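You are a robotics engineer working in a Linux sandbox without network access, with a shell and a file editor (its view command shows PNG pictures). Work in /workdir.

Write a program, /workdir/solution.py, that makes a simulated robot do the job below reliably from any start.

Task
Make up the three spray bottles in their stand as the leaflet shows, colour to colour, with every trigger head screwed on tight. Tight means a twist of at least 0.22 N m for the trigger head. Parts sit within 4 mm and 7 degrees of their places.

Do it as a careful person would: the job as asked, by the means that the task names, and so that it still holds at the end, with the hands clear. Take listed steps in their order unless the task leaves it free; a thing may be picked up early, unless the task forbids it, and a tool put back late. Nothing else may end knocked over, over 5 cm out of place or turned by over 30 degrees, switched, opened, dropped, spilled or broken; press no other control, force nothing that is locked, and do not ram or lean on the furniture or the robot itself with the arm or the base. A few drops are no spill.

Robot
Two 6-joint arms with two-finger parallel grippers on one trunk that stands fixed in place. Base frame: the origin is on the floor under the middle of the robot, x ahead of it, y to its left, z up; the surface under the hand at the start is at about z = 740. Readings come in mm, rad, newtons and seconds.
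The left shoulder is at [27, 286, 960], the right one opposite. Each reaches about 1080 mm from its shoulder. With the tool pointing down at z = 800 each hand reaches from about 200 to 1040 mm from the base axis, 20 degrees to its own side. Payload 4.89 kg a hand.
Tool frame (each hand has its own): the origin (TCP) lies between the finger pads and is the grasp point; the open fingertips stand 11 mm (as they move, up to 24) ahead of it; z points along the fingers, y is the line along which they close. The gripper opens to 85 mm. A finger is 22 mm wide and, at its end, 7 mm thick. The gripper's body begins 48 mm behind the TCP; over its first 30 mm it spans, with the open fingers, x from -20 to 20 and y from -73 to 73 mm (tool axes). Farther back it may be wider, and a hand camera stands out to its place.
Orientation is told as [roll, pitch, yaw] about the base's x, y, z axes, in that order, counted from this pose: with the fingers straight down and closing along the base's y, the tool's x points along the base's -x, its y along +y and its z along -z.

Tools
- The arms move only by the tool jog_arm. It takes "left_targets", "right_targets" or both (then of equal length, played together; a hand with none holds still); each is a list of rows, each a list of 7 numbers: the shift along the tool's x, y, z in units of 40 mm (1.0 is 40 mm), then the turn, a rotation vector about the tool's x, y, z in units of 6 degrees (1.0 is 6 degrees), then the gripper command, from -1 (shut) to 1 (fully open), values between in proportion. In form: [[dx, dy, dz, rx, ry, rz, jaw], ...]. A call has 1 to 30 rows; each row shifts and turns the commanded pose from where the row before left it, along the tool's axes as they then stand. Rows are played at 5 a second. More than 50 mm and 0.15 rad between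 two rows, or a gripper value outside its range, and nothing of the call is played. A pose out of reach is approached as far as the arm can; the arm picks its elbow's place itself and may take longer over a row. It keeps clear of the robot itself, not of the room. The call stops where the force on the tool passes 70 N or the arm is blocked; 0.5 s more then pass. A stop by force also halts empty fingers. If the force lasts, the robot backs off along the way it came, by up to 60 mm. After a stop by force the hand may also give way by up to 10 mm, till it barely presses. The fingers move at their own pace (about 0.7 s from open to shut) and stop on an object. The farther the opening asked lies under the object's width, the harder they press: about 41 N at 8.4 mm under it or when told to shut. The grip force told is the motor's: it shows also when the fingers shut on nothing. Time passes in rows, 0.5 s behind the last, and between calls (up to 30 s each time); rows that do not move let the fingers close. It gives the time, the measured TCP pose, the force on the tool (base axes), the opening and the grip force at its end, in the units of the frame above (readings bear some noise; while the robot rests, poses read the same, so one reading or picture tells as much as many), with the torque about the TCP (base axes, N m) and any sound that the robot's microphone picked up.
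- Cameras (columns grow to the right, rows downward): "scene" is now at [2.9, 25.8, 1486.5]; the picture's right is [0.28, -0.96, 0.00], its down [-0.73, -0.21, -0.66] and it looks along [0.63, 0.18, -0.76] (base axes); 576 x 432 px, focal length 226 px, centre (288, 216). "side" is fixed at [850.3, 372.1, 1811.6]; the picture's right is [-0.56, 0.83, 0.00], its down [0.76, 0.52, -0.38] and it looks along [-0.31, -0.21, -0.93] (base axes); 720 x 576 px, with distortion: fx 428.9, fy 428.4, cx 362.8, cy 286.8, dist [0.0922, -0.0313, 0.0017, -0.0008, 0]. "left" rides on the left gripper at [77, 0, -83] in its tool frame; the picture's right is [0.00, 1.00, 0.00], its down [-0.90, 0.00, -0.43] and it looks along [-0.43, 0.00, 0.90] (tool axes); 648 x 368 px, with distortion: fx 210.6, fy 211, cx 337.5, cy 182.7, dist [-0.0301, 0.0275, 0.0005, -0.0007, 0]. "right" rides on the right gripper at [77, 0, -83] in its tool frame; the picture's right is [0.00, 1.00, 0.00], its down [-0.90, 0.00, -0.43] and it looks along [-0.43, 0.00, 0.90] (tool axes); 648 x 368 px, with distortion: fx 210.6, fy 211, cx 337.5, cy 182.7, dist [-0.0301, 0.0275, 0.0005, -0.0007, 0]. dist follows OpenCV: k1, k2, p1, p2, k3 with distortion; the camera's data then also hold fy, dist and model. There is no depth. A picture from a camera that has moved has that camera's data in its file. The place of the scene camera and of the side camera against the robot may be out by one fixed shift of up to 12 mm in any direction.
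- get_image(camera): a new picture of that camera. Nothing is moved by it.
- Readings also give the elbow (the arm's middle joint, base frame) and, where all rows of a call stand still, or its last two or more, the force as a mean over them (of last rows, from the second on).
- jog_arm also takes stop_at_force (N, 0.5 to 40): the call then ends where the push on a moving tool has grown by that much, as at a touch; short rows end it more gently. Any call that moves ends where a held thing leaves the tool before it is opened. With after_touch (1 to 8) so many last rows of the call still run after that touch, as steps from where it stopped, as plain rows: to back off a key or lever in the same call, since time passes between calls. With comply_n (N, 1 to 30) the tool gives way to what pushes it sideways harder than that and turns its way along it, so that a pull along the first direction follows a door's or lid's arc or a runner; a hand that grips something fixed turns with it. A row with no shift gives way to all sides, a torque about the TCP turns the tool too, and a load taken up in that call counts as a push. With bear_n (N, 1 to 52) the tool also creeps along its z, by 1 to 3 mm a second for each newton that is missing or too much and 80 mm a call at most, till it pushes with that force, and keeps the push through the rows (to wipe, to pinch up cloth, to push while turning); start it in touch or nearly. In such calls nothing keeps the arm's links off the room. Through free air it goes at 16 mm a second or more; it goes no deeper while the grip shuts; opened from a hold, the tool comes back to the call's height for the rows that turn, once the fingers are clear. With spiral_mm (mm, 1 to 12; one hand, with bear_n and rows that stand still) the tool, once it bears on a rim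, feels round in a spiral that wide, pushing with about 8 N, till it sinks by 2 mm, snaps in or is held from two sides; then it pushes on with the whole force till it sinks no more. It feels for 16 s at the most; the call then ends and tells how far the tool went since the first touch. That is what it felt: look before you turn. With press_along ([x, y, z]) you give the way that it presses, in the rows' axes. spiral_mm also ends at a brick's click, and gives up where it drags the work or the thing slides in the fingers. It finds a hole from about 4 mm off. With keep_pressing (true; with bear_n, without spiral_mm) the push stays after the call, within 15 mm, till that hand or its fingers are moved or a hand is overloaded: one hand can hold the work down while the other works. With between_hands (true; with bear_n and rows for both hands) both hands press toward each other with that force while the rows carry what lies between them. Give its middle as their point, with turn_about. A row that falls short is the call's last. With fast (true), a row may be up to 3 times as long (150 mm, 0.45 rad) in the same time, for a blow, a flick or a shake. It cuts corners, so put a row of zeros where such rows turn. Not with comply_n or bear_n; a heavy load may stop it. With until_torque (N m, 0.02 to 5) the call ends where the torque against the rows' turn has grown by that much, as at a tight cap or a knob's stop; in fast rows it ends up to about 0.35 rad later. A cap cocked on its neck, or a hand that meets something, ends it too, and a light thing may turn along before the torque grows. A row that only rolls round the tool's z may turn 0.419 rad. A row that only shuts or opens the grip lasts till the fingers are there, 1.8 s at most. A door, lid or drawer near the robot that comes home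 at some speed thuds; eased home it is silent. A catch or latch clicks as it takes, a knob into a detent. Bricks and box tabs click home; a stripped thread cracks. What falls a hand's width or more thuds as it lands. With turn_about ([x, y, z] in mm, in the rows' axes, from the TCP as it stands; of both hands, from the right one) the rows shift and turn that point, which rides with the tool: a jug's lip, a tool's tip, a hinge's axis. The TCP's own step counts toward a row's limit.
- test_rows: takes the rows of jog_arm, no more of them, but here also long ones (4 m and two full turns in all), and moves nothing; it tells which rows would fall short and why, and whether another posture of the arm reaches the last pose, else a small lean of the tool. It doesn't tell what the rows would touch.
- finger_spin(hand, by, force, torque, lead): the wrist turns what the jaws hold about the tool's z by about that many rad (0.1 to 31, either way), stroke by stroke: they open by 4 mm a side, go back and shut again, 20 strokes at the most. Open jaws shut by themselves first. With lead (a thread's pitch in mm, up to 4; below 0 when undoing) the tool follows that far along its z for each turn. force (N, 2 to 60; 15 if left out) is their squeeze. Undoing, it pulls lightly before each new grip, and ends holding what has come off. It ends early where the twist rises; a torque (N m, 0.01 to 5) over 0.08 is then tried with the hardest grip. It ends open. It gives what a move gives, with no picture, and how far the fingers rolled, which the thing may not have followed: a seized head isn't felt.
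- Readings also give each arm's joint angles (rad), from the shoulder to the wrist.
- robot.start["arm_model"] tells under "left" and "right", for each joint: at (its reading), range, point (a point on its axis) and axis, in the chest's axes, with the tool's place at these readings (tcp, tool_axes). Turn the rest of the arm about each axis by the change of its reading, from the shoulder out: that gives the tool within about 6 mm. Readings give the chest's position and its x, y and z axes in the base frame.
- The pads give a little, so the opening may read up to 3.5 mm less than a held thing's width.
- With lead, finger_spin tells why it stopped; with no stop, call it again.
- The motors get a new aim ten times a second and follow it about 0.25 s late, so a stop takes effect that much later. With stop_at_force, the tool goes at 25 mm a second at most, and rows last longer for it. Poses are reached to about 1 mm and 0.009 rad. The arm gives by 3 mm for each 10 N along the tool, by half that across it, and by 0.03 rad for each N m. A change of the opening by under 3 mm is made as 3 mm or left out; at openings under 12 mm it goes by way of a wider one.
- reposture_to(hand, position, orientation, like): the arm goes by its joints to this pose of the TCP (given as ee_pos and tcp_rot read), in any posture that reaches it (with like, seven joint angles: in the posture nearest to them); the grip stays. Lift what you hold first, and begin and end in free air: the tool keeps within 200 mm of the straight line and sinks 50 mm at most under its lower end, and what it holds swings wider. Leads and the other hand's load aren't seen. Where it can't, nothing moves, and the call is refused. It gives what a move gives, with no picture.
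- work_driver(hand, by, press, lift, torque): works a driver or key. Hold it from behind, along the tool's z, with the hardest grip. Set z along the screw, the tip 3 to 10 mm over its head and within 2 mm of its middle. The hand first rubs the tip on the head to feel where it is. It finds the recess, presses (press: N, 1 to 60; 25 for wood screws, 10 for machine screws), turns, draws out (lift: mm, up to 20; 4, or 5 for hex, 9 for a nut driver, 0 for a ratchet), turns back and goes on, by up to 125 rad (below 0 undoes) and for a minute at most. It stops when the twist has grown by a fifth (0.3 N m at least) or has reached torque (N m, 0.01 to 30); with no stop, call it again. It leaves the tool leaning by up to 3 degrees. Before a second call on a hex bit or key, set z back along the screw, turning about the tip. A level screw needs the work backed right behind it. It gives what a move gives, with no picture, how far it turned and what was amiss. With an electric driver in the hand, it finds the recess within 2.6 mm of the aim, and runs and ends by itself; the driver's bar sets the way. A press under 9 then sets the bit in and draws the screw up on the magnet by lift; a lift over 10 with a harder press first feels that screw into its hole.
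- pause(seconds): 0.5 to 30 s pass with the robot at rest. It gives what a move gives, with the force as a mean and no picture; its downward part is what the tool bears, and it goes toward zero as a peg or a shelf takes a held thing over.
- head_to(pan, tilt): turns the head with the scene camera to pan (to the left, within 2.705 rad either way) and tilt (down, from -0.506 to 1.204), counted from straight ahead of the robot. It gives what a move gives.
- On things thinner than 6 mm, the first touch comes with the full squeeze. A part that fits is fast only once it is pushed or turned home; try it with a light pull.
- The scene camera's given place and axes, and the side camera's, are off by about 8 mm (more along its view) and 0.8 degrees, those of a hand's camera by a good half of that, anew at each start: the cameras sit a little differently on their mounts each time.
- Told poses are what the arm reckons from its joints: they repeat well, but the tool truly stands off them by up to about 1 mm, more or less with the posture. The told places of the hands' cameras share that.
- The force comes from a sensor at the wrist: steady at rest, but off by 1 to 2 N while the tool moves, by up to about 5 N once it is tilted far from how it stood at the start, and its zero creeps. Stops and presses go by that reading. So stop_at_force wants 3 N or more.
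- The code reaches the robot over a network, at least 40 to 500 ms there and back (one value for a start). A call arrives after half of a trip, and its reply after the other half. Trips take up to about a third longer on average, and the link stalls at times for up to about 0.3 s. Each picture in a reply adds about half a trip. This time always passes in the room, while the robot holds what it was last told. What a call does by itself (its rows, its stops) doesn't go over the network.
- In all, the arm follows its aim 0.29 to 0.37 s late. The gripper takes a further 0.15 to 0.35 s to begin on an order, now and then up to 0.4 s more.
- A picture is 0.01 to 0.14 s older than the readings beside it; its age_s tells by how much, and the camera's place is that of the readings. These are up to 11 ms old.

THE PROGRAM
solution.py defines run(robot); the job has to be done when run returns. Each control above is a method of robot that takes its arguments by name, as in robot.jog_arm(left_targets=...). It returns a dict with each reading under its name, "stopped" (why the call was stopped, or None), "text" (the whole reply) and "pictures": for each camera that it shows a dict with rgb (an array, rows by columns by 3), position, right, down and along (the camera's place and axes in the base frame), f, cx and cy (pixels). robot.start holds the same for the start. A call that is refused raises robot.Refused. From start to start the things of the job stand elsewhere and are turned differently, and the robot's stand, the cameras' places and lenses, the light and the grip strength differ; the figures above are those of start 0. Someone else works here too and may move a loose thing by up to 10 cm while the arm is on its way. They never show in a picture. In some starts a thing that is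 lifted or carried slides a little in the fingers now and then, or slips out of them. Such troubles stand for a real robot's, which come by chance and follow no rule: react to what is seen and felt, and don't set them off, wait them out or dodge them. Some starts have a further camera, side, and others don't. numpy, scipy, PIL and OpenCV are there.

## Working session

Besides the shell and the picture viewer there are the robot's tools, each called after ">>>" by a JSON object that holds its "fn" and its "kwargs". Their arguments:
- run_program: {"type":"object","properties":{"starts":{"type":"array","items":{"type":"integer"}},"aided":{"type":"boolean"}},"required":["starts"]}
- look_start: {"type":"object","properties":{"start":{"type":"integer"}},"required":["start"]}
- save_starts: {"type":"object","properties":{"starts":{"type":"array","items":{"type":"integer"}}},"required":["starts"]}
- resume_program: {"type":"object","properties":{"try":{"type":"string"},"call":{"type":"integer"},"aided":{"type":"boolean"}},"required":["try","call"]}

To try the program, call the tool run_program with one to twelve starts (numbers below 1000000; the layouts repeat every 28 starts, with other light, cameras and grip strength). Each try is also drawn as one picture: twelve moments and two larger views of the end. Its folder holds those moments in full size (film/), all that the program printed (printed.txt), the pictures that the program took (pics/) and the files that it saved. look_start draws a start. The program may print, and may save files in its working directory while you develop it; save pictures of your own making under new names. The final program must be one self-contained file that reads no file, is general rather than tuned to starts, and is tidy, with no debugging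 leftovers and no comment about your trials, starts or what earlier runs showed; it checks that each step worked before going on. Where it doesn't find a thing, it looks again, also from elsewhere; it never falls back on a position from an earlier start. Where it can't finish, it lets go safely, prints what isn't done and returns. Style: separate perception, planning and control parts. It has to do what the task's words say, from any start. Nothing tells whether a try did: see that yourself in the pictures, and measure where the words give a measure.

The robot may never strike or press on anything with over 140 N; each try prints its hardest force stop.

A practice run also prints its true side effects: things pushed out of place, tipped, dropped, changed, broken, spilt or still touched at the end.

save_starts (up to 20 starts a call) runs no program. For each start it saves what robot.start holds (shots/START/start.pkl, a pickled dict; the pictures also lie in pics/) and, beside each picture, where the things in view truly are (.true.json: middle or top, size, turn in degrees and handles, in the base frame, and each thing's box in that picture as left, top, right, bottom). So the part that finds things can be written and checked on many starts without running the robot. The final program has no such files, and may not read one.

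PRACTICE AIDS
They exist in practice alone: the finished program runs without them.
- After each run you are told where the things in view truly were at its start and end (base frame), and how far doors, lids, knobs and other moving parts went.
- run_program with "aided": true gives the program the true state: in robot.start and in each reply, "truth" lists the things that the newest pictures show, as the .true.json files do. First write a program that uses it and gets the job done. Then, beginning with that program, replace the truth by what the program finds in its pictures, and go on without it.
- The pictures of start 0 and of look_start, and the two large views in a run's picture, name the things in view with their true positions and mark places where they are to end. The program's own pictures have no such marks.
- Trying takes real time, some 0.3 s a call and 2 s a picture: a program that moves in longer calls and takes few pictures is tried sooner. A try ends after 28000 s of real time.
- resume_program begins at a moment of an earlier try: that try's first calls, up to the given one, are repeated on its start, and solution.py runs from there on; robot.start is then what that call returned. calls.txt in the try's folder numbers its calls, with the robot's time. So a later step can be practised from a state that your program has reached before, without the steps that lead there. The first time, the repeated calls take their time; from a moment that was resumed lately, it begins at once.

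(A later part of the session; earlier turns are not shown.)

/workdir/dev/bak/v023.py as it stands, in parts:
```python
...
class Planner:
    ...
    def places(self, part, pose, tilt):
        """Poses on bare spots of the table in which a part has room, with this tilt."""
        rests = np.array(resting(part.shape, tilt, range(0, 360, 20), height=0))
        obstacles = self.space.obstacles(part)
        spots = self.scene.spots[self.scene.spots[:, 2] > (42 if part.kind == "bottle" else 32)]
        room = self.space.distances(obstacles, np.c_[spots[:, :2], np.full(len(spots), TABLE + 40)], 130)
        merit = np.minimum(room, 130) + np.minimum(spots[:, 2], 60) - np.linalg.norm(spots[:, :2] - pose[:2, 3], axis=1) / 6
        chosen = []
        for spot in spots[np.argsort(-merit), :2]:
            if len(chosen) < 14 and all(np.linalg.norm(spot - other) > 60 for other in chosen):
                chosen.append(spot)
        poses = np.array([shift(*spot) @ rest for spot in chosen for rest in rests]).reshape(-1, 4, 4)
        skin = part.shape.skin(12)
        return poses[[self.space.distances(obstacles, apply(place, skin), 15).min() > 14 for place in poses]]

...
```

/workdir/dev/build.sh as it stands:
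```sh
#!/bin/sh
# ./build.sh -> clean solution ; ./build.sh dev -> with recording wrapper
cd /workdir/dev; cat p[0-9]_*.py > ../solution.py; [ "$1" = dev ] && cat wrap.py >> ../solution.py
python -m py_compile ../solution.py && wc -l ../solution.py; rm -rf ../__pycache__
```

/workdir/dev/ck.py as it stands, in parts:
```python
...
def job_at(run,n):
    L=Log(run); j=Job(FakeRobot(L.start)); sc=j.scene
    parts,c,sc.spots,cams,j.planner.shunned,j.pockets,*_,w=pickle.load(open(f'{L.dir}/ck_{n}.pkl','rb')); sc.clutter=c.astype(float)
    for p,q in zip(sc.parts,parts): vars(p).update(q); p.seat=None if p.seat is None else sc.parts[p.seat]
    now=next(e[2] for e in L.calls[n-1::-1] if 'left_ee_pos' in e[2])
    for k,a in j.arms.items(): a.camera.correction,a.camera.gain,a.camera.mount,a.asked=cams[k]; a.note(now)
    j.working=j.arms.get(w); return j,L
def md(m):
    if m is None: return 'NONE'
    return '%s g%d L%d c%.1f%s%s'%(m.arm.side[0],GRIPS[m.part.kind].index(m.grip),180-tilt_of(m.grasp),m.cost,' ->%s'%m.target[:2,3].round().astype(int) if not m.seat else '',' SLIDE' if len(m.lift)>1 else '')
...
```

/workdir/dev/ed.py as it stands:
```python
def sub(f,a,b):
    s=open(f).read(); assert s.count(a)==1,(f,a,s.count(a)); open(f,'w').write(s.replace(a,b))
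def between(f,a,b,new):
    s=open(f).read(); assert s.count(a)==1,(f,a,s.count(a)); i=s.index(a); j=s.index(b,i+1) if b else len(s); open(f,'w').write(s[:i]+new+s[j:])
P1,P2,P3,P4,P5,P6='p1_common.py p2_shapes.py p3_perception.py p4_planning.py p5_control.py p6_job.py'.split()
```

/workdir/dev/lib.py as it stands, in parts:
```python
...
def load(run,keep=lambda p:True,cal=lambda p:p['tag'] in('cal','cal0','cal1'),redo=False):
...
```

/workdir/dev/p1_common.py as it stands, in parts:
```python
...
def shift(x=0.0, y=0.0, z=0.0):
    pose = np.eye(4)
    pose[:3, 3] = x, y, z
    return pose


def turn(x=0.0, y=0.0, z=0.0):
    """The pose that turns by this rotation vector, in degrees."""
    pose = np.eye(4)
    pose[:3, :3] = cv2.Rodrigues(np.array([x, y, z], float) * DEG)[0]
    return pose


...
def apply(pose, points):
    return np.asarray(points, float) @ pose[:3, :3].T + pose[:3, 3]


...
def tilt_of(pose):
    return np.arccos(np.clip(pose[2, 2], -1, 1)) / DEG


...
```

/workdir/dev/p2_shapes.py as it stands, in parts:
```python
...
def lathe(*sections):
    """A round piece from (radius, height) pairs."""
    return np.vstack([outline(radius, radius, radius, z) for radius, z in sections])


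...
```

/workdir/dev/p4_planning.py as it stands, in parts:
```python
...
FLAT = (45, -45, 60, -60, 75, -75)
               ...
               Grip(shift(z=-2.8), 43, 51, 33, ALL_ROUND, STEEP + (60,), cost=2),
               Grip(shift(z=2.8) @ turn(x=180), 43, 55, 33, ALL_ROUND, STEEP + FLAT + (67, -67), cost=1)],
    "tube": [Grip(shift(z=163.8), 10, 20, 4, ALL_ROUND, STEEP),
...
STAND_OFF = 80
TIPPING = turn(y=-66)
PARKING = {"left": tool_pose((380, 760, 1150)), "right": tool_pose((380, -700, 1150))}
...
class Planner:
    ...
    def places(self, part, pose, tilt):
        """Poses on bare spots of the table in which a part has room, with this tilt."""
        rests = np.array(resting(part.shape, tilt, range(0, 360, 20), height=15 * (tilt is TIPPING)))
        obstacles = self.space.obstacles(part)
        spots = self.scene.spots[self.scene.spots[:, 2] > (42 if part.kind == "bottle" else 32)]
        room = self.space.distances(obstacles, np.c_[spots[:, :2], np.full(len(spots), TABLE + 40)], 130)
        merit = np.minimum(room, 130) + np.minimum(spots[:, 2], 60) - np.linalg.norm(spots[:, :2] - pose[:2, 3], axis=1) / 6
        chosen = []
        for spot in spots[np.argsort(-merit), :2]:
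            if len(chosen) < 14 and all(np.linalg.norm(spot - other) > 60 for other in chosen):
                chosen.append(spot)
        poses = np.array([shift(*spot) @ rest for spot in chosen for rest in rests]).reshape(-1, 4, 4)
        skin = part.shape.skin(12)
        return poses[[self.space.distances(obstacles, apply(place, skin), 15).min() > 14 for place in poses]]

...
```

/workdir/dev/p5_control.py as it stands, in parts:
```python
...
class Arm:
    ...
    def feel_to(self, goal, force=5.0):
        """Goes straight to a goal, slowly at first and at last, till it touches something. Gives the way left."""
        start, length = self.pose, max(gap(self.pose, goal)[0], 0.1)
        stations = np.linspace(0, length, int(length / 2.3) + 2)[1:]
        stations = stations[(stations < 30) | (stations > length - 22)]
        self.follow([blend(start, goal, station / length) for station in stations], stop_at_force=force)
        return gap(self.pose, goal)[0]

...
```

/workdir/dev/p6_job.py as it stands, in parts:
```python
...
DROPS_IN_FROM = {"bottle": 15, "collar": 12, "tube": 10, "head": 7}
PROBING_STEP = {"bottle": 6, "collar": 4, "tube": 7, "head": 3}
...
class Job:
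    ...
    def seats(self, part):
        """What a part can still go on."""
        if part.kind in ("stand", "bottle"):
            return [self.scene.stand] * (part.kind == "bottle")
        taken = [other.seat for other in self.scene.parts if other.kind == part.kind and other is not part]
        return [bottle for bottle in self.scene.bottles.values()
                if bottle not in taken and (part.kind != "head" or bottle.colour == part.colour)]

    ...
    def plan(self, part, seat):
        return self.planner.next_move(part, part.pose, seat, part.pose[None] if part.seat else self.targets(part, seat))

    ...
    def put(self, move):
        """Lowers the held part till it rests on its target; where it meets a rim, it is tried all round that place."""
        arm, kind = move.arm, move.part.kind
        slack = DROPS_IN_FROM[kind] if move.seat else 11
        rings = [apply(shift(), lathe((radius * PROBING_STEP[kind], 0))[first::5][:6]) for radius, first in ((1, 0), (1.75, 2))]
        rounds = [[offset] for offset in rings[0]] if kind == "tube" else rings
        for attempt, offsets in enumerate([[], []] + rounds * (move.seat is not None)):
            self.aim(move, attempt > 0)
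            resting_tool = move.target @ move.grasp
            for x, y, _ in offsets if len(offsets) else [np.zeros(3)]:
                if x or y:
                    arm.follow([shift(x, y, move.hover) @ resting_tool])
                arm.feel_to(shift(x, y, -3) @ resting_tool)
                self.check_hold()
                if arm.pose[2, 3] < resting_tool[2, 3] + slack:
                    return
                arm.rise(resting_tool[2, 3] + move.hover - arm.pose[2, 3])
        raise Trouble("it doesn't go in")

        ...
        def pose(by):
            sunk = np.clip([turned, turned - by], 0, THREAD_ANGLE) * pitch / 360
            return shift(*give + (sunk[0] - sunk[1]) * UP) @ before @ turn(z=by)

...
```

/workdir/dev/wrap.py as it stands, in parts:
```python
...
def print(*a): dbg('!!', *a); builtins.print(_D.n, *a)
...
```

```bash
cd /workdir; sed -n 1,16p runs/027_start54/dbg.txt | cut -c1-220; cd dev; python - <<'E'
import pickle,numpy as np
np.set_printoptions(suppress=True,precision=2,linewidth=200)
L=[e for e in pickle.load(open('/workdir/runs/027_start54/log.pkl','rb')) if not isinstance(e[2],str)]
for n in range(533,545):
    nm,kw,r=L[n]; print(n,nm,r.get('t'),r.get('left_ee_pos'),np.degrees(r.get('left_tcp_rot',[0,0,0])),r.get('left_opening'),r.get('left_ft_force'),(r.get('stopped') or '')[:50])
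print(L[550][2]['text'][:600])
E
ls /workdir/runs/027_start54/pics | head; cat rp.py; cat lib.py
```

```text
520 0 CK collar
530 988 close collar True 0.04 0.74 [516.6 238.8 748.6] y-179 t178 err [-0.4 -0.2  2.6] (y96 t180)
531 988 PICK collar left g2 L135 cost 6.8 -> [549. 112.] 
535 1000  still True 0.46 0.72 0.61 [517.1 238.7 746.6] y-153 t178 err [ 0.1 -0.3  0.6] (y96 t180)
538 1008  still True 0.66 0.69 0.57 [517.  238.8 746.4] y-116 t178 err [ 0.  -0.2  0.4] (y96 t180)
540 1014   jog l 15 {'stop_at_force': 5.0} [523.2, 246.1, 769.9] yaw -136.5 F [0.0, -0.2, 0.3] Tz -0.01 o 55.1 stopped in row 15 (left hand): the force on the tool changed 
542 1015  still True 0.59 0.66 0.55 [516.9 238.8 746.3] y-93 t179 err [-0.1 -0.2  0.3] (y96 t180)
547 1027  held 0.12 0.68 (11 fits) d [ 0.9 -0.2  5.8] [ 0.  -0.5 -0. ] [547.5 117.7 812.1] y-50 t66 err [ 0.5 -1.3  1.1] (y-154 t68)
549 1033  put o 42.3 rel target [ 1.3  0.1 -1.8]
551 1036 CK collar
559 1047 close collar True 0.00 0.81 (12 fits) [552.9 170.2 750.5] y-81 t176 err [ 0.9 -0.8  4.5] (y154 t180)
566 1055 close collar True 0.77 0.76 [552.8 170.3 748.5] y45 t173 err [ 0.8 -0.7  2.5] (y154 t180)
567 1055 PICK collar left g2 L135 cost 5.6 -> [549. 112.] 
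571 1068  still True 0.51 0.71 0.55 [552.9 170.2 746.5] y56 t178 err [ 0.9 -0.8  0.5] (y154 t180)
574 1075  still True 0.52 0.66 0.51 [553.  170.2 746.3] y52 t179 err [ 1.  -0.8  0.3] (y154 t180)
577 1081  still False 0.20 [553.  170.2 746.3] y52 t179 err [ 1.  -0.8  0.3] (y154 t180)
533 jog_arm 998.4 [571.2, 277.6, 823.5] [  -2.01  -46.7  -142.32] 85.3 [-0.4, -0.2, 0.3] 
534 jog_arm 1000.0 [571.0, 277.7, 823.4] [  -2.12  -46.64 -142.32] 55.1 [-0.7, -0.6, 0.2] 
535 get_image None None [0. 0. 0.] None None 
536 jog_arm 1002.0 [562.1, 280.9, 826.9] [   1.38  -42.8  -140.09] 55.1 [-0.4, -0.3, -0.1] 
537 jog_arm 1007.5 [539.7, 257.6, 791.6] [   1.38  -42.8  -140.09] 55.1 [-0.7, -0.4, 0.9] 
538 get_image None None [0. 0. 0.] None None 
539 jog_arm 1009.4 [538.3, 259.6, 791.7] [   0.11  -43.32 -136.99] 55.1 [-0.3, -0.2, 0.4] 
540 jog_arm 1013.5 [523.2, 246.1, 769.9] [   0.    -43.2  -136.48] 55.1 [0.0, -0.2, 0.3] stopped in row 15 (left hand): the force on the to
541 jog_arm 1014.8 [524.5, 246.4, 771.0] [   0.    -43.32 -136.48] 55.1 [-0.5, -0.7, 0.2] 
542 get_image None None [0. 0. 0.] None None 
543 jog_arm 1017.5 [524.5, 247.8, 771.5] [  -0.06  -43.2  -136.36] 42.3 [0.1, 0.0, 2.5] 
544 jog_arm 1019.7 [524.2, 246.7, 801.0] [   0.11  -43.2  -136.48] 42.3 [-0.4, -0.2, -0.1] 
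t: 1034.8
left_ee_pos: [555.3, 84.5, 775.6]
left_tcp_rot: [0.002, 1.215, -1.398]
left_ft_force: [-1.3, -1.4, 0.2]
left_mean force: [-1.36, -1.46, 0.16]
left_ft_torque: [0.07, -0.02, -0.13]
left_opening: 55.1
left_grasp_force: 0.1
left_joint angles: [0.634, 1.105, 0.0, 1.009, 1.019, 2.278, -0.323]
left_elbow: [361.9, 190.1, 1151.1]
right_ee_pos: [380.4, -699.9, 1150.5]
right_tcp_rot: [0.001, 0.002, -0.002]
right_ft_force: [0.2, 0.2, 0.5]
right_mean force: [0.3, 0.12, 0.34]
right_ft_torque: [-0.03, 0.05, -0.03]
right_opening: 58.3
right_grasp_force: 0.1
right_joint angles: [-1.038, -0.208, 0.0, 
582_left.json
582_left.png
584_left.json
584_left.png
586_left.json
586_left.png
591_left.json
591_left.png
594_left.json
594_left.png
from lib import *
class Log:
    def __init__(s,run):
        s.dir=glob.glob(f'/workdir/runs/{run}*')[0]; s.log=pickle.load(open(s.dir+'/log.pkl','rb')); s.start=s.log[0][2]
        s.calls=[e for e in s.log[1:] if not isinstance(e[2],str)]
        files=sorted((f for f in glob.glob(s.dir+'/pics/*.png') if not os.path.basename(f).startswith('000_')),key=lambda f:int(os.path.basename(f).split('_')[0]))
        s.pics=[n+1 for n,e in enumerate(s.calls) if e[0]=='get_image']; s.files={}; d=s.dir; s.notes=[e[1] for e in s.log if e[2]=='note'] if 0 else [e[1] for e in s.log if isinstance(e[2],str) and e[2]=='note']
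        def mapped(d):
            fs=sorted((f for f in glob.glob(d+'/pics/*.png') if not os.path.basename(f).startswith('000_')),key=lambda f:int(os.path.basename(f).split('_')[0]))
            ns=[int(l.split()[0]) for l in open(d+'/calls.txt') if 'get_image' in l]; m=dict(zip(ns[::-1],fs[::-1]))
            return {**mapped('/workdir/runs/'+open(d+'/base.txt').read()),**m} if os.path.exists(d+'/base.txt') else m
        s.files=mapped(s.dir)
        s.cams={k:Camera(s.start['pictures'][k]) for k in ('left','right')}; f=s.dir+'/cal.pkl'
        if os.path.exists(f):
            for k,x in pickle.load(open(f,'rb')).items(): s.cams[k].correction,s.cams[k].gain,s.cams[k].mount=x
        else:
            for k,c in s.cams.items():
                N=[n for n in s.pics if s.calls[n-1][1]['camera']==k][:3*len(SURVEY[k])]; c.calibrate([s.view(n) for i,n in enumerate(N) if i%3<2])
            pickle.dump({k:(c.correction,c.gain,c.mount) for k,c in s.cams.items()},open(f,'wb'))
    def view(s,n):
        n=max(k for k in s.pics if k<=n); name,kw,r=s.calls[n-1]; side=kw['camera']; p=dict(r['pictures'][side]); p['rgb']=cv2.imread(s.files[n])[:,:,::-1].copy()
        q=next(e[2] for e in s.calls[n-1::-1] if side+'_ee_pos' in e[2])
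        v=View(s.cams[side],p,tool_pose(q[side+'_ee_pos'],*np.degrees(q[side+'_tcp_rot'])[::-1]),q[side+'_opening']); v.truth=r.get('truth') or []; v.n=n; return v
    def views(s,a,b): return [s.view(n) for n in s.pics if a<=n<=b]
KEY = {'stand': 'bottle stand', 'collar': 'warning collar', 'tube': 'dip tube', 'head': 'trigger head', 'red': 'washroom refill bottle', 'blue': 'glass refill bottle', 'green': 'counter refill bottle'}
def true_pose(v,key,shape,near=None):
    T=[t for t in v.truth if t['name']==KEY[key]]; t=min(T,key=lambda t:np.linalg.norm(np.subtract(t['centre'],v.tool[:3,3] if near is None else near)))
    return shift(*t['centre'])@turn(z=t['yaw'])@shift(*-shape.middle)
def full(v,things=(),s=1.0,gain=1.0):
    im=cv2.resize((np.clip(v.rgb*gain*.8,0,1)**.8*255).astype(np.uint8),None,fx=s,fy=s,interpolation=cv2.INTER_CUBIC)
    for shape,pose in things:
        c=contour(shape,pose,v,spacing=5/s)
        if c is not None:
            for q in (c[1]+.5)*s-.5: cv2.circle(im,tuple((q*16).astype(int)),12,(255,0,255),-1,cv2.LINE_AA,4)
    return im
import pickle,glob,os,sys,time,json
_d=os.path.dirname(os.path.abspath(__file__))
for _f in sorted(glob.glob(_d+'/p[0-9]_*.py')): exec(compile(open(_f).read(),_f,'exec'))
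np.set_printoptions(suppress=True,linewidth=200,precision=2)
def tool_of(p):
    T=np.eye(4)
    if 'tool' in p: T[:3,3],T[:3,:3]=p['tool']; return T
    C=np.eye(4); C[:3,:3]=Rotation.from_matrix(np.column_stack([p['right'],p['down'],p['along']])).as_matrix(); C[:3,3]=p['position']
    a=unit(np.array([-0.4304,0,0.9026])); M=np.eye(4); M[:3,:3]=np.column_stack([[0,1,0],np.cross(a,[0,1,0]),a]); M[:3,3]=76.87,0,-82.87
    return C@inverse(M)
def load(run,keep=lambda p:True,cal=lambda p:p['tag'] in('cal','cal0','cal1'),redo=False):
    S=pickle.load(open(f'/workdir/runs/{run}/shots.pkl','rb')); cams={}; V=[]
    for p in S:
        c=cams.setdefault(p['cam'],None) or Camera(p); cams[p['cam']]=c
        v=View(c,p,tool_of(p),p.get('opening',85)); v.tag=p['tag']; v.p=p; V.append(v)
    f=f'/workdir/runs/{run}/cal.pkl'
    if os.path.exists(f) and not redo:
        for k,(a,b) in pickle.load(open(f,'rb')).items(): cams[k].correction,cams[k].gain=a,b; cams[k].mount=np.mean([inverse(v.tool)@v.told for v in V if v.camera is cams[k]],axis=0)
    else:
        for k,c in cams.items(): c.calibrate([v for v in V if v.camera is c and cal(v.p)])
        pickle.dump({k:(c.correction,c.gain) for k,c in cams.items()},open(f,'wb'))
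    for v in V: v.settle()
    return [v for v in V if keep(v.p)]
def truth(V):
    T=[]
    for v in V:
        for t in v.p.get('truth') or []:
            if 'centre' in t and not any(t['name']==u['name'] and np.linalg.norm(np.subtract(t['centre'],u['centre']))<8 for u in T): T.append(t)
    return T
def tile(ims,cols,f='/workdir/dev/m.png'):
    h=max(i.shape[0] for i in ims); w=max(i.shape[1] for i in ims); rows=(len(ims)+cols-1)//cols
    M=np.zeros((rows*h,cols*w,3),np.uint8)
    for k,i in enumerate(ims):
        if i.ndim==2: i=np.dstack([i]*3)
        M[k//cols*h:k//cols*h+i.shape[0],k%cols*w:k%cols*w+i.shape[1]]=i
    cv2.imwrite(f,M[:,:,::-1])
RUNS=sorted(os.path.basename(r) for r in glob.glob('/workdir/runs/012_*'))
def crop(v,things,centre,half,s=4,gain=1.0):
    px=v.project(np.array(centre,float))[0]; o=np.round(px-half).astype(int)
    M=np.array([[s,0,-s*(o[0]-.5)-.5],[0,s,-s*(o[1]-.5)-.5]],float)
    im=cv2.warpAffine((np.clip(v.rgb*gain*.8,0,1)**.8*255).astype(np.uint8),M,(int(2*half*s),)*2,flags=cv2.INTER_CUBIC)
    for shape,pose in things:
        c=contour(shape,pose,v,spacing=8/s)
        if c is None: continue
        for q in c[1]@M[:,:2].T+M[:,2]: cv2.circle(im,tuple((q*16).astype(int)),12,(255,0,255),-1,cv2.LINE_AA,4)
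    return im
def show(shape,pose,V,n=5,size=300,gain=1.0,fill=1.15):
    c=apply(pose,shape.middle); out=[]
    for v in nearest_views(V,c,n) if n else V:
        half=max(10,int(shape.radius*fill*210/v.project(c)[1])); out.append(crop(v,[(shape,pose)],c,half,size/2/half,gain))
    return out
def pz(shape,pose): return '%s yaw %.1f tilt %.1f'%(apply(pose,shape.middle).round(1),yaw_of(pose),tilt_of(pose))
```

```bash
cd /workdir/dev; cat ck.py t3.py; ls ../runs/027_start54/ck* ../runs/026_start54/ck* | tr '\n' ' '
```

```text
from rp import *
class FakeRobot:
    def __init__(s,start): s.start=start; s.Refused=RuntimeError
def job_at(run,n):
    L=Log(run); j=Job(FakeRobot(L.start)); sc=j.scene
    parts,c,sc.spots,cams,j.planner.shunned,j.pockets,*_,w=pickle.load(open(f'{L.dir}/ck_{n}.pkl','rb')); sc.clutter=c.astype(float)
    for p,q in zip(sc.parts,parts): vars(p).update(q); p.seat=None if p.seat is None else sc.parts[p.seat]
    now=next(e[2] for e in L.calls[n-1::-1] if 'left_ee_pos' in e[2])
    for k,a in j.arms.items(): a.camera.correction,a.camera.gain,a.camera.mount,a.asked=cams[k]; a.note(now)
    j.working=j.arms.get(w); return j,L
def md(m):
    if m is None: return 'NONE'
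    return '%s g%d L%d c%.1f%s%s'%(m.arm.side[0],GRIPS[m.part.kind].index(m.grip),180-tilt_of(m.grasp),m.cost,' ->%s'%m.target[:2,3].round().astype(int) if not m.seat else '',' SLIDE' if len(m.lift)>1 else '')
def why(j,arm,start,goal,spheres,carried=None):
    P=j.planner; obstacles,K=P.space.obstacles(carried),arm.kinematics; lowest=min(start[2,3],goal[2,3])
    print('start',start[:3,3],K.solve(start),'goal',goal[:3,3],K.solve(goal))
    for height in lowest+np.array([0,80,170,280,400]):
        keys=[K.solve(start)[0],P.raised(K,start,height),P.raised(K,goal,height),K.solve(goal)[0]]
        seg=[np.linspace(a,b,int((np.abs(b-a)/(1,1,1,2,2,4)).max()/0.012)+2) for a,b in zip(keys,keys[1:])]; joints=np.vstack(seg)
        poses=K.forward(joints)[0]; room=P.space.room(obstacles,arm,joints,spheres)[0]
        way=np.r_[0,np.cumsum(np.linalg.norm(np.diff(poses[:,:3,3],axis=0),axis=1))][:,None]
        wanted=np.minimum(np.minimum(room[0]+0.2*way,room[-1]+0.2*(way[-1]-way)),29); m=room-np.minimum(wanted,4)+2.5; i,k=np.unravel_index(m.argmin(),m.shape)
        print(' h %.0f'%height,[len(s) for s in seg],'worst %.1f at %d'%(m.min(),i),poses[i,:3,3],'sphere',spheres[k] if k<len(spheres) else 'wrist%d'%(k-len(spheres)),'room %.1f'%room[i,k])
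from ck import *
def chain(j,part):
    for seat in j.seats(part):
        p0=part.pose; o=[]; t=time.time()
        for k in range(4):
            m=j.plan(part,seat); o.append(md(m)+(' tilt%.0f'%tilt_of(m.target) if m else ''))
            if m is None or m.seat: break
            part.pose=m.target
        part.pose=p0; print(part.name,seat.name,o,'%.0fs'%(time.time()-t))
def diag(j,part,gi,top=4):
    P=j.planner; ob=P.space.obstacles(part); g=GRIPS[part.kind][gi]
    for arm in j.arms.values():
        tools=part.pose@g.poses; joints,sl=arm.kinematics.solve(tools); ok=np.flatnonzero((sl>0)&(tools[:,2,2]<0))
        if not len(ok): print(arm.side,'unreachable'); continue
        sp=hand_spheres(g.opening); room,w=P.space.room(ob,arm,joints[ok],sp); o=np.argsort(-room.min(1))[:top]
        c=P.price_handling(ob,arm,g,tools[ok],[30*UP])
        print(arm.side,gi,len(ok),[(int(g.leans[ok[i]]),float(round(room[i].min(),1)),int(room[i].argmin()),float(round(c[i],1))) for i in o], 'best %.1f'%c.min())
if __name__=='__main__':
  g=GRIPS['collar'][2]; print((g.spins@g.poses)[[1,2,12,13,40],:3,2])
  j,L=job_at('024_start54',520); c=[c for c in j.scene.collars if not c.done][0]; c.pose=shift(517,239,746)@turn(x=180); chain(j,c)
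  j,L=job_at('024_start50',565); c=[c for c in j.scene.tubes if not c.done][0]; diag(j,c,1); diag(j,c,2); print(apply(c.pose,(0,0,168))); chain(j,c)
  v=L.view(565); tile([full(v,[(TUBE,c.pose)],1.5)],1)
../runs/026_start54/ck_520.pkl ../runs/026_start54/ck_552.pkl ../runs/026_start54/ck_571.pkl ../runs/026_start54/ck_578.pkl ../runs/026_start54/ck_585.pkl ../runs/026_start54/ck_592.pkl ../runs/026_start54/ck_599.pkl ../runs/026_start54/ck_629.pkl ../runs/026_start54/ck_662.pkl ../runs/026_start54/ck_670.pkl ../runs/026_start54/ck_700.pkl ../runs/026_start54/ck_721.pkl ../runs/026_start54/ck_750.pkl ../runs/026_start54/ck_760.pkl ../runs/026_start54/ck_789.pkl ../runs/026_start54/ck_818.pkl ../runs/027_start54/ck_520.pkl ../runs/027_start54/ck_551.pkl ../runs/027_start54/ck_578.pkl ../runs/027_start54/ck_592.pkl ../runs/027_start54/ck_606.pkl ../runs/027_start54/ck_620.pkl ../runs/027_start54/ck_635.pkl ../runs/027_start54/ck_649.pkl ../runs/027_start54/ck_663.pkl ../runs/027_start54/ck_678.pkl ../runs/027_start54/ck_692.pkl 
```

```bash
cd /workdir/dev; cp p4_planning.py /tmp/p4.bak; cat > t4.py <<'E'
from t3 import *
import ck, lib
G=lib.__dict__
def pl(self, part, pose, tilt, h):
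    return None
for tip in (60,63,66):
  G['TIPPING']=turn(y=-tip)
  for run,n in (('027_start54',520),('027_start54',551),('026_start54',629),('026_start54',760)):
    j,L=job_at(run,n); c=[c for c in j.scene.collars if not c.done][0]
    if tilt_of(c.pose)<120: print('skip'); continue
    c.pose=shift(*c.pose[:2,3],745.8)@turn(x=180); j.planner.shunned=[]
    t=time.time(); m=j.plan(c,j.seats(c)[0])
    print(tip,c.pose[:2,3],md(m),m and 'place lean %.0f cam %s'%(180-tilt_of(m.target@m.grasp),'up' if (m.target@m.grasp)[2,0]>0 else 'down'),'%.0fs'%(time.time()-t))
E
python - <<'E'
from ed import *
sub(P4,"height=15 * (tilt is TIPPING)","height=0")
sub(P4,"STEEP + FLAT + (67, -67), cost=1)","STEEP + FLAT[:4] + (52, -52, 66, -66, 71, -71), cost=1)")
E
OMP_NUM_THREADS=1 python t4.py
```

```text
skip
skip
60 [339.03 111.66] NONE None 14s
60 [255.04   5.39] NONE None 10s
skip
skip
63 [339.03 111.66] NONE None 13s
63 [255.04   5.39] NONE None 10s
skip
skip
66 [339.03 111.66] l g2 L135 c40.2 ->[549  91] place lean 69 cam up 11s
66 [255.04   5.39] l g2 L114 c39.5 ->[549  28] place lean 48 cam down 11s
```

```bash
cd /workdir/dev; python - <<'E'
import pickle,numpy as np,glob
np.set_printoptions(suppress=True,precision=2,linewidth=200)
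L=[e for e in pickle.load(open('/workdir/runs/027_start54/log.pkl','rb')) if not isinstance(e[2],str)]
print(L[540][2]['stopped']); print(L[540][2]['text'][:330]); print(np.array(L[540][1]['left_targets'])[:,:3].sum(0)*40)
for n in range(573,578): print(n,L[n][0],L[n][2].get('left_ee_pos'),L[n][2].get('left_tcp_rot'),L[n][2].get('stopped'),L[n][2].get('left_ft_force'),L[n][2].get('left_ft_torque'))
E
grep -h "PICK" ../runs/02[2-6]*/dbg.txt | awk '{print $(NF>11?5:4)}' >/dev/null; grep -h -A12 "PICK collar.* g2" ../runs/026*/dbg.txt | grep "PICK\|jog\|held\|put" | cut -c1-170 | head -24
```

```text
stopped in row 15 (left hand): the force on the tool changed by as much as was asked; the commanded pose now lies on the row's line, as far along as the tool got
t: 1013.5
left_ee_pos: [523.2, 246.1, 769.9]
left_tcp_rot: [0.0, -0.754, -2.382]
left_ft_force: [0.0, -0.2, 0.3]
left_ft_torque: [-0.05, 0.06, -0.01]
left_opening: 55.1
left_grasp_force: 0.0
left_joint angles: [-0.129, 0.607, 0.0, 1.845, 1.803, 1.155, -2.653]
left_elbow: [301.0, 444.0, 1309.0]
right_ee_pos: [380.4, -699.9, 1150.
[ 0.37  0.46 33.09]
573 jog_arm [562.4, 142.8, 791.4] [-0.007, -0.749, 1.918] None [-0.5, -1.5, 0.9] [0.09, -0.04, -0.06]
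574 get_image None None None None None
575 jog_arm [562.1, 142.4, 791.2] [-0.012, -0.765, 1.895] None [-0.6, -1.1, 1.1] [0.02, -0.03, -0.04]
576 jog_arm [555.3, 163.0, 766.2] [0.002, -0.759, 1.878] None [-1.1, -1.1, 0.8] [0.06, -0.1, -0.09]
577 get_image None None None None None
531 988 PICK collar left g2 L165 cost 8.3 -> [276.  70.] 
540 1015   jog l 15 {'stop_at_force': 5.0} [517.4, 238.3, 771.0] yaw -129.9 F [-0.2, -0.4, 0.8] Tz -0.02 o 55.1 stopped in row 15 (left hand): the force on the tool chang
548 1032  held 0.10 0.78 (11 fits) d [ 0.4 -0.3  5.9] [ 0.1 -1.  -0.1] [273.7  64.3 794.5] y135 t99 err [ 0.7 -0.7 -0.5] (y-37 t98)
550 1038   jog l 15 {'stop_at_force': 5.0} [289.0, 94.2, 765.2] yaw 59.1 F [-1.6, -0.5, -0.1] Tz 0.12 o 42.3 stopped in row 15 (left hand): the force on the tool changed 
550 1038  put o 42.3 rel target [-0.2  0.7 -0.5]
611 1297 PICK collar left g2 L180 cost 11.2 -> [339. 112.] 
625 1325  held 0.62 0.81 (11 fits) d [ 0.2 -0.2  2.2] [ 0.  -1.1  0. ] [338.8 110.3 780.7] y55 t179 err [ 0.8 -0.7 -0.3] (y-67 t178)
627 1332   jog l 15 {'stop_at_force': 5.0} [339.8, 110.9, 767.2] yaw -60.0 F [-0.5, -0.4, 0.8] Tz -0.03 o 43.5 stopped in row 15 (left hand): the force on the tool change
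627 1332  put o 43.5 rel target [ 0.  -0.3 -0.9]
641 1369 PICK collar right g2 L150 cost 6.7 -> [570. 175.] 
658 1400  held 0.67 0.86 (11 fits) d [-1.2  0.5  2.7] [-0.  -0.6  0.2] [341.2 110.2 780.2] y100 t180 err [ 1.2 -0.8 -0.8] (y-69 t180)
660 1406  put o 43.2 rel target [-0.1  0.5 -1.4]
681 1510 PICK collar left g2 L165 cost 24.6 -> [255.   7.] 
696 1543  held 0.71 0.85 (11 fits) d [-1.  -0.4  1.8] [ 0.  -1.3 -0.1] [254.6   5.2 795.4] y-120 t99 err [ 0.6 -0.8 -0.6] (y-29 t98)
698 1549   jog l 15 {'stop_at_force': 5.0} [266.0, 27.3, 764.9] yaw 60.1 F [-0.9, -0.3, 0.1] Tz 0.07 o 43.5 stopped in row 15 (left hand): the force on the tool changed 
698 1549  put o 43.5 rel target [ 0.   0.5 -0.6]
731 1701 PICK collar right g2 L165 cost 11.7 -> [255.   7.] 
746 1730  held 0.40 0.58 (11 fits) d [-3.2  0.4  3.8] [-0.1  6.2 -0.1] [255.9   7.9 779.9] y110 t177 err [ 0.9 -0.1 -2.1] (y-46 t175)
748 1736   jog r 15 {'stop_at_force': 5.0} [249.1, 5.9, 772.1] yaw -0.1 F [0.9, 0.1, 0.2] Tz -0.02 o 42.9 stopped in row 15 (right hand): the force on the tool change 
748 1736  put o 42.9 rel target [ 0.3 -0.8 -1.7]
769 1803 PICK collar left g2 L180 cost 11.2 -> [339. 112.] 
785 1854  held 0.74 0.81 (11 fits) d [-0.2 -0.2 -0.1] [ 0. -0. -0.] [339.7 110.8 782.5] y-8 t179 err [0.7 0.8 1.5] (y-23 t179)
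787 1859   jog l 14 {'stop_at_force': 5.0} [339.3, 111.8, 766.4] yaw -59.9 F [-0.2, -1.3, 0.9] Tz -0.05 o 43.5 stopped in row 14 (left hand): the force on the tool change
787 1859  put o 43.5 rel target [ 0.  -0.2  0.8]
```

```bash
cd /workdir/dev; python - <<'E'
from ed import *
sub(P4,"range(0, 360, 20), height=0))","range(0, 360, 20), height=12 * (tilt is TIPPING)))")
sub(P4,"TIPPING = turn(y=-66)","TIPPING = turn(y=-63)")
sub(P6,'''        slack = DROPS_IN_FROM[kind] if move.seat else 11
        rings = [apply(shift(), lathe((radius * PROBING_STEP[kind], 0))[first::5][:6]) for radius, first in ((1, 0), (1.75, 2))]''','''        slack, beyond = (DROPS_IN_FROM[kind], 3) if move.seat else (11, 15)
        rings = [lathe((radius * PROBING_STEP[kind], 0))[first::5][:6] for radius, first in ((1, 0), (1.75, 2))]''')
sub(P6,"arm.feel_to(shift(x, y, -3) @ resting_tool)","arm.feel_to(shift(x, y, -beyond) @ resting_tool)")
E
sed -i 's/for tip in (60,63,66)/for tip in (63,)/; s/if tilt_of(c.pose)<120: print(.skip.); continue/pass/' t4.py; OMP_NUM_THREADS=1 python t4.py; ./build.sh dev
```

```text
63 [493.79 239.56] r g2 L164 c11.5 ->[570 175] place lean 15 cam down 11s
63 [550.33 112.05] l g2 L135 c7.8 ->[549 112] place lean 72 cam up 4s
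63 [339.03 111.66] l g2 L135 c9.2 ->[276  70] place lean 72 cam up 4s
63 [255.04   5.39] r g2 L135 c9.0 ->[ 255 -119] place lean 72 cam up 3s
2034 ../solution.py
```

>>> {"fn": "resume_program", "kwargs": {"try": "024_start54", "call": 520, "aided": true}}

```text
start 54: the program ran to its end; ended at 2416 s after 670 calls; force stops 0; side effects: none; picture: runs/028_start54/film.png
truly, at the start (base frame, mm): bottle stand middle [415.0, 70.0, 763.0], turned -110.0 degrees; washroom refill bottle middle [435.0, 405.0, 834.0], turned -90.0 degrees; warning collar middle [240.0, 319.0, 745.0], turned -63.0 degrees; dip tube middle [314.0, -319.0, 835.0], turned -96.0 degrees; glass refill bottle middle [758.0, 318.0, 826.0], turned 8.0 degrees; warning collar middle [665.0, 318.0, 745.0], turned -140.0 degrees; dip tube middle [408.0, -328.0, 835.0], turned -96.0 degrees; counter refill bottle middle [391.0, 280.0, 834.0], turned -171.0 degrees; warning collar middle [256.0, 456.0, 745.0], turned 157.0 degrees; dip tube middle [503.0, -337.0, 835.0], turned -96.0 degrees; trigger head middle [517.0, -198.0, 765.0], turned 84.0 degrees; trigger head middle [242.0, -217.0, 759.0], turned -176.0 degrees; trigger head middle [390.0, -248.0, 782.0], turned -166.0 degrees; cistern block box middle [560.0, -435.0, 781.0], turned -86.0 degrees; yellow display tray left front ear middle [511.0, -589.0, 741.0], turned to 0.0 degrees (shut 90.0, open 0.0); spray leaflet middle [736.0, 43.0, 873.0], turned -87.0 degrees
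truly, at the end (base frame, mm): bottle stand middle [415.0, 70.0, 763.0], turned -110.0 degrees; washroom refill bottle middle [454.0, 178.0, 839.0], turned -110.0 degrees; warning collar middle [414.0, 69.0, 899.0], turned -116.0 degrees; dip tube middle [454.0, 178.0, 854.0], turned -43.0 degrees; glass refill bottle middle [414.0, 70.0, 839.0], turned -111.0 degrees; warning collar middle [376.0, -38.0, 899.0], turned 177.0 degrees; dip tube middle [414.0, 70.0, 854.0], turned -32.0 degrees; counter refill bottle middle [376.0, -38.0, 839.0], turned 70.0 degrees; warning collar middle [454.0, 178.0, 899.0], turned 135.0 degrees; dip tube middle [376.0, -39.0, 854.0], turned -47.0 degrees; trigger head middle [439.0, 184.0, 940.0], turned -110.0 degrees; trigger head middle [399.0, 75.0, 940.0], turned -109.0 degrees; trigger head middle [360.0, -33.0, 940.0], turned -110.0 degrees; bathroom cleaner ticket middle [486.0, 768.0, 771.0], turned -90.0 degrees; bleach ticket middle [486.0, 672.0, 771.0], turned -90.0 degrees; small bathroom cleaner bottle middle [616.0, 778.0, 829.0], turned 96.0 degrees
truly, parts that move: yellow display tray left front ear turns from 90 (shut) to 0 (open) degrees: 0 at the start, 0 to 0 on the way, 0 at the end; yellow display tray front wall turns from 90 (shut) to 0 (open) degrees: 0 at the start, 0 to 0 on the way, 0 at the end
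541 collar: the hand met something; trying again
1035 blue head: the hand met something; trying again
1190 All three bottles are made up.
calls 1190 robot s 2416 real s 2002
```

```bash
cd /workdir; grep -v "twist\|still\|stopped in row\| seat \| frame " runs/028_start54/dbg.txt | cut -c1-165 | awk 'NR<22 || ($1>900)' | head -75
```

```text
520 0 CK collar
530 988 close collar True 0.05 0.77 0.78 [516.8 238.7 749.1] y167 t180 err [-0.2 -0.3  3.1] (y96 t180)
531 988 PICK collar left g2 L135 cost 8.0 -> [276.  70.] 
541 1016 !! collar: the hand met something; trying again
541 1016 CK collar
549 1048 close collar True 0.80 0.79 0.75 [517.  239.  750.2] y67 t180 err [-0.   0.   4.2] (y96 t180)
553 1067 PICK collar right g2 L180 cost 11.2 -> [570. 175.] 
569 1102  held 0.42 0.72 (11 fits) d [-1.7  0.4  3.4] [-0.   0.8 -0. ] [570.5 176.9 778.4] y31 t179 err [-0.5  1.9 -1.6] (y75 t180)
571 1108  put o 43.5 rel target [-0.3  0.2 -1.8]
573 1111 CK collar
583 1133 close collar True 0.81 0.74 0.79 [570.3 173.7 749. ] y-99 t180
584 1133 PICK collar left g2 L135 cost 7.5 -> [549. 112.] 
600 1174  held 0.52 0.66 (11 fits) d [-0.5 -0.5  1.8] [-0.1  0.6 -0.1] [549.4 112.8 808.9] y-125 t63 err [ 0.4  0.8 -1.1] (y146 t63)
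602 1181  put o 43.5 rel target [ 0.4 -0.4 -9.2]
604 1184 CK collar
613 1196 close collar True 0.22 0.79 (16 fits) [557.   85.4 749.3] y1 t9 err [ 1.  -2.6  4.3] (y133 t0)
620 1205 close collar True 0.80 0.62 0.82 [556.8  87.1 745.8] y1 t0 err [ 0.8 -0.9  0.8] (y133 t0)
623 1216 PICK collar right g0 L0 cost 0.1 -> red bottle 
640 1248  held 0.64 0.89 (11 fits) d [0.2 0.6 2.4] [-0.   0.3  0.1] [454.3 177.9 945.3] y10 t0 err [ 0.3 -0.1 -1.7] (y138 t1)
642 1255  put o 42.3 rel target [ 0.6  0.4 -1.3]
645 1258  sits True 0.82 [453.5 178.1 898.5] y9 t0 err [ 0.5 -0.9 -0.5] (y138 t0)
901 1807  put o 67.6 rel target [ 0.6 -0.4  5.8]
903 1810 CK red head
911 1819 close red head True 0.64 [554.4 -78.3 757.3] y-76 t94 err [ 1.4 -1.3  0.3] (y106 t94)
912 1819 PICK red head left g2 L85 cost 3.4 -> red bottle 
937 1869  held 0.38 0.49 (22 fits) d [-0.4 -0.1  0.1] [-0.1 -0.1 -0.1] [ 440.2  170.4 1012.5] y-57 t0 err [ 1.2  0.4 -1.5] (y-56 t1)
942 1885  put o 34.8 rel target [ 0.8  0.7 -1.4]
945 1888  sits True 0.62 [441.4 169.8 945.4] y-57 t0 err [ 0.4  0.8 -0.6] (y-56 t0)
945 1888 CK red head
954 1900 close red head True 0.79 0.79 [441.8 169.2 945.1] y-56 t0 err [ 0.8  0.2 -0.9] (y-56 t0)
954 1900 PICK red head left g0 L0 cost 0.0 -> red bottle 
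972 1932  ANEW -49.5
1014 2047  sits True 0.53 [440.  183.  937.9] y-111 t0 err [ 1.  -1.  -2.1] (y-110 t0)
1014 2047 SCREWED red head turned 740.0 True [440.  183.  937.9] y-111 t0 err [ 1.  -1.  -2.1] (y-110 t0)
1014 2047 CK blue head
1023 2062 close blue head True 0.63 [ 240.7 -216.3  759. ] y85 t91 err [-1.3  0.7 -0. ] (y-176 t92)
1024 2062 PICK blue head right g4 L85 cost 9.4 -> blue bottle 
1035 2085 !! blue head: the hand met something; trying again
1035 2085 CK blue head
1044 2098 close blue head True 0.64 [ 240.7 -216.3  758.9] y84 t92 err [-1.3  0.7 -0.1] (y-176 t92)
1045 2098 PICK blue head right g2 L103 cost 9.9 -> [246. -62.] 
1062 2140  put o 35.1 rel target [0.8 0.1 1.5]
1064 2143 CK blue head
1072 2152 close blue head True 0.64 [256.9 -98.5 756.4] y79 t94 err [-0.1  0.5 -0.6] (y-99 t94)
1073 2152 PICK blue head right g2 L85 cost 4.2 -> blue bottle 
1099 2205 close stand True 0.63 [414.9  69.4 763.3] y-110 t0 err [-0.1 -0.6  0.3] (y-110 t0)
1109 2225  held 0.61 0.68 (22 fits) d [ 0.3 -0.1  0.4] [-0.3 -0.2  0. ] [ 403.1   58.3 1013.4] y-43 t0 err [ 0.1  0.3 -0.6] (y-42 t0)
1113 2238  put o 34.8 rel target [ 0.6  0.4 -1.3]
1116 2241  sits True 0.64 [403.8  57.1 946.5] y-42 t0 err [ 0.8 -0.9  0.5] (y-42 t0)
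1116 2241 CK blue head
1126 2259 close blue head True 0.76 0.75 [404.   57.6 944.4] y-42 t0 err [ 1.  -0.4 -1.6] (y-42 t0)
1126 2259 PICK blue head left g0 L0 cost 0.0 -> blue bottle 
1145 2294  ANEW -65.0
1187 2408  sits True 0.46 [399.5  74.2 938.2] y-109 t0 err [ 0.5 -0.8 -1.8] (y-109 t0)
1187 2408 SCREWED blue head turned 739.6 True [399.5  74.2 938.2] y-109 t0 err [ 0.5 -0.8 -1.8] (y-109 t0)
1190 2416 !! All three bottles are made up.
```

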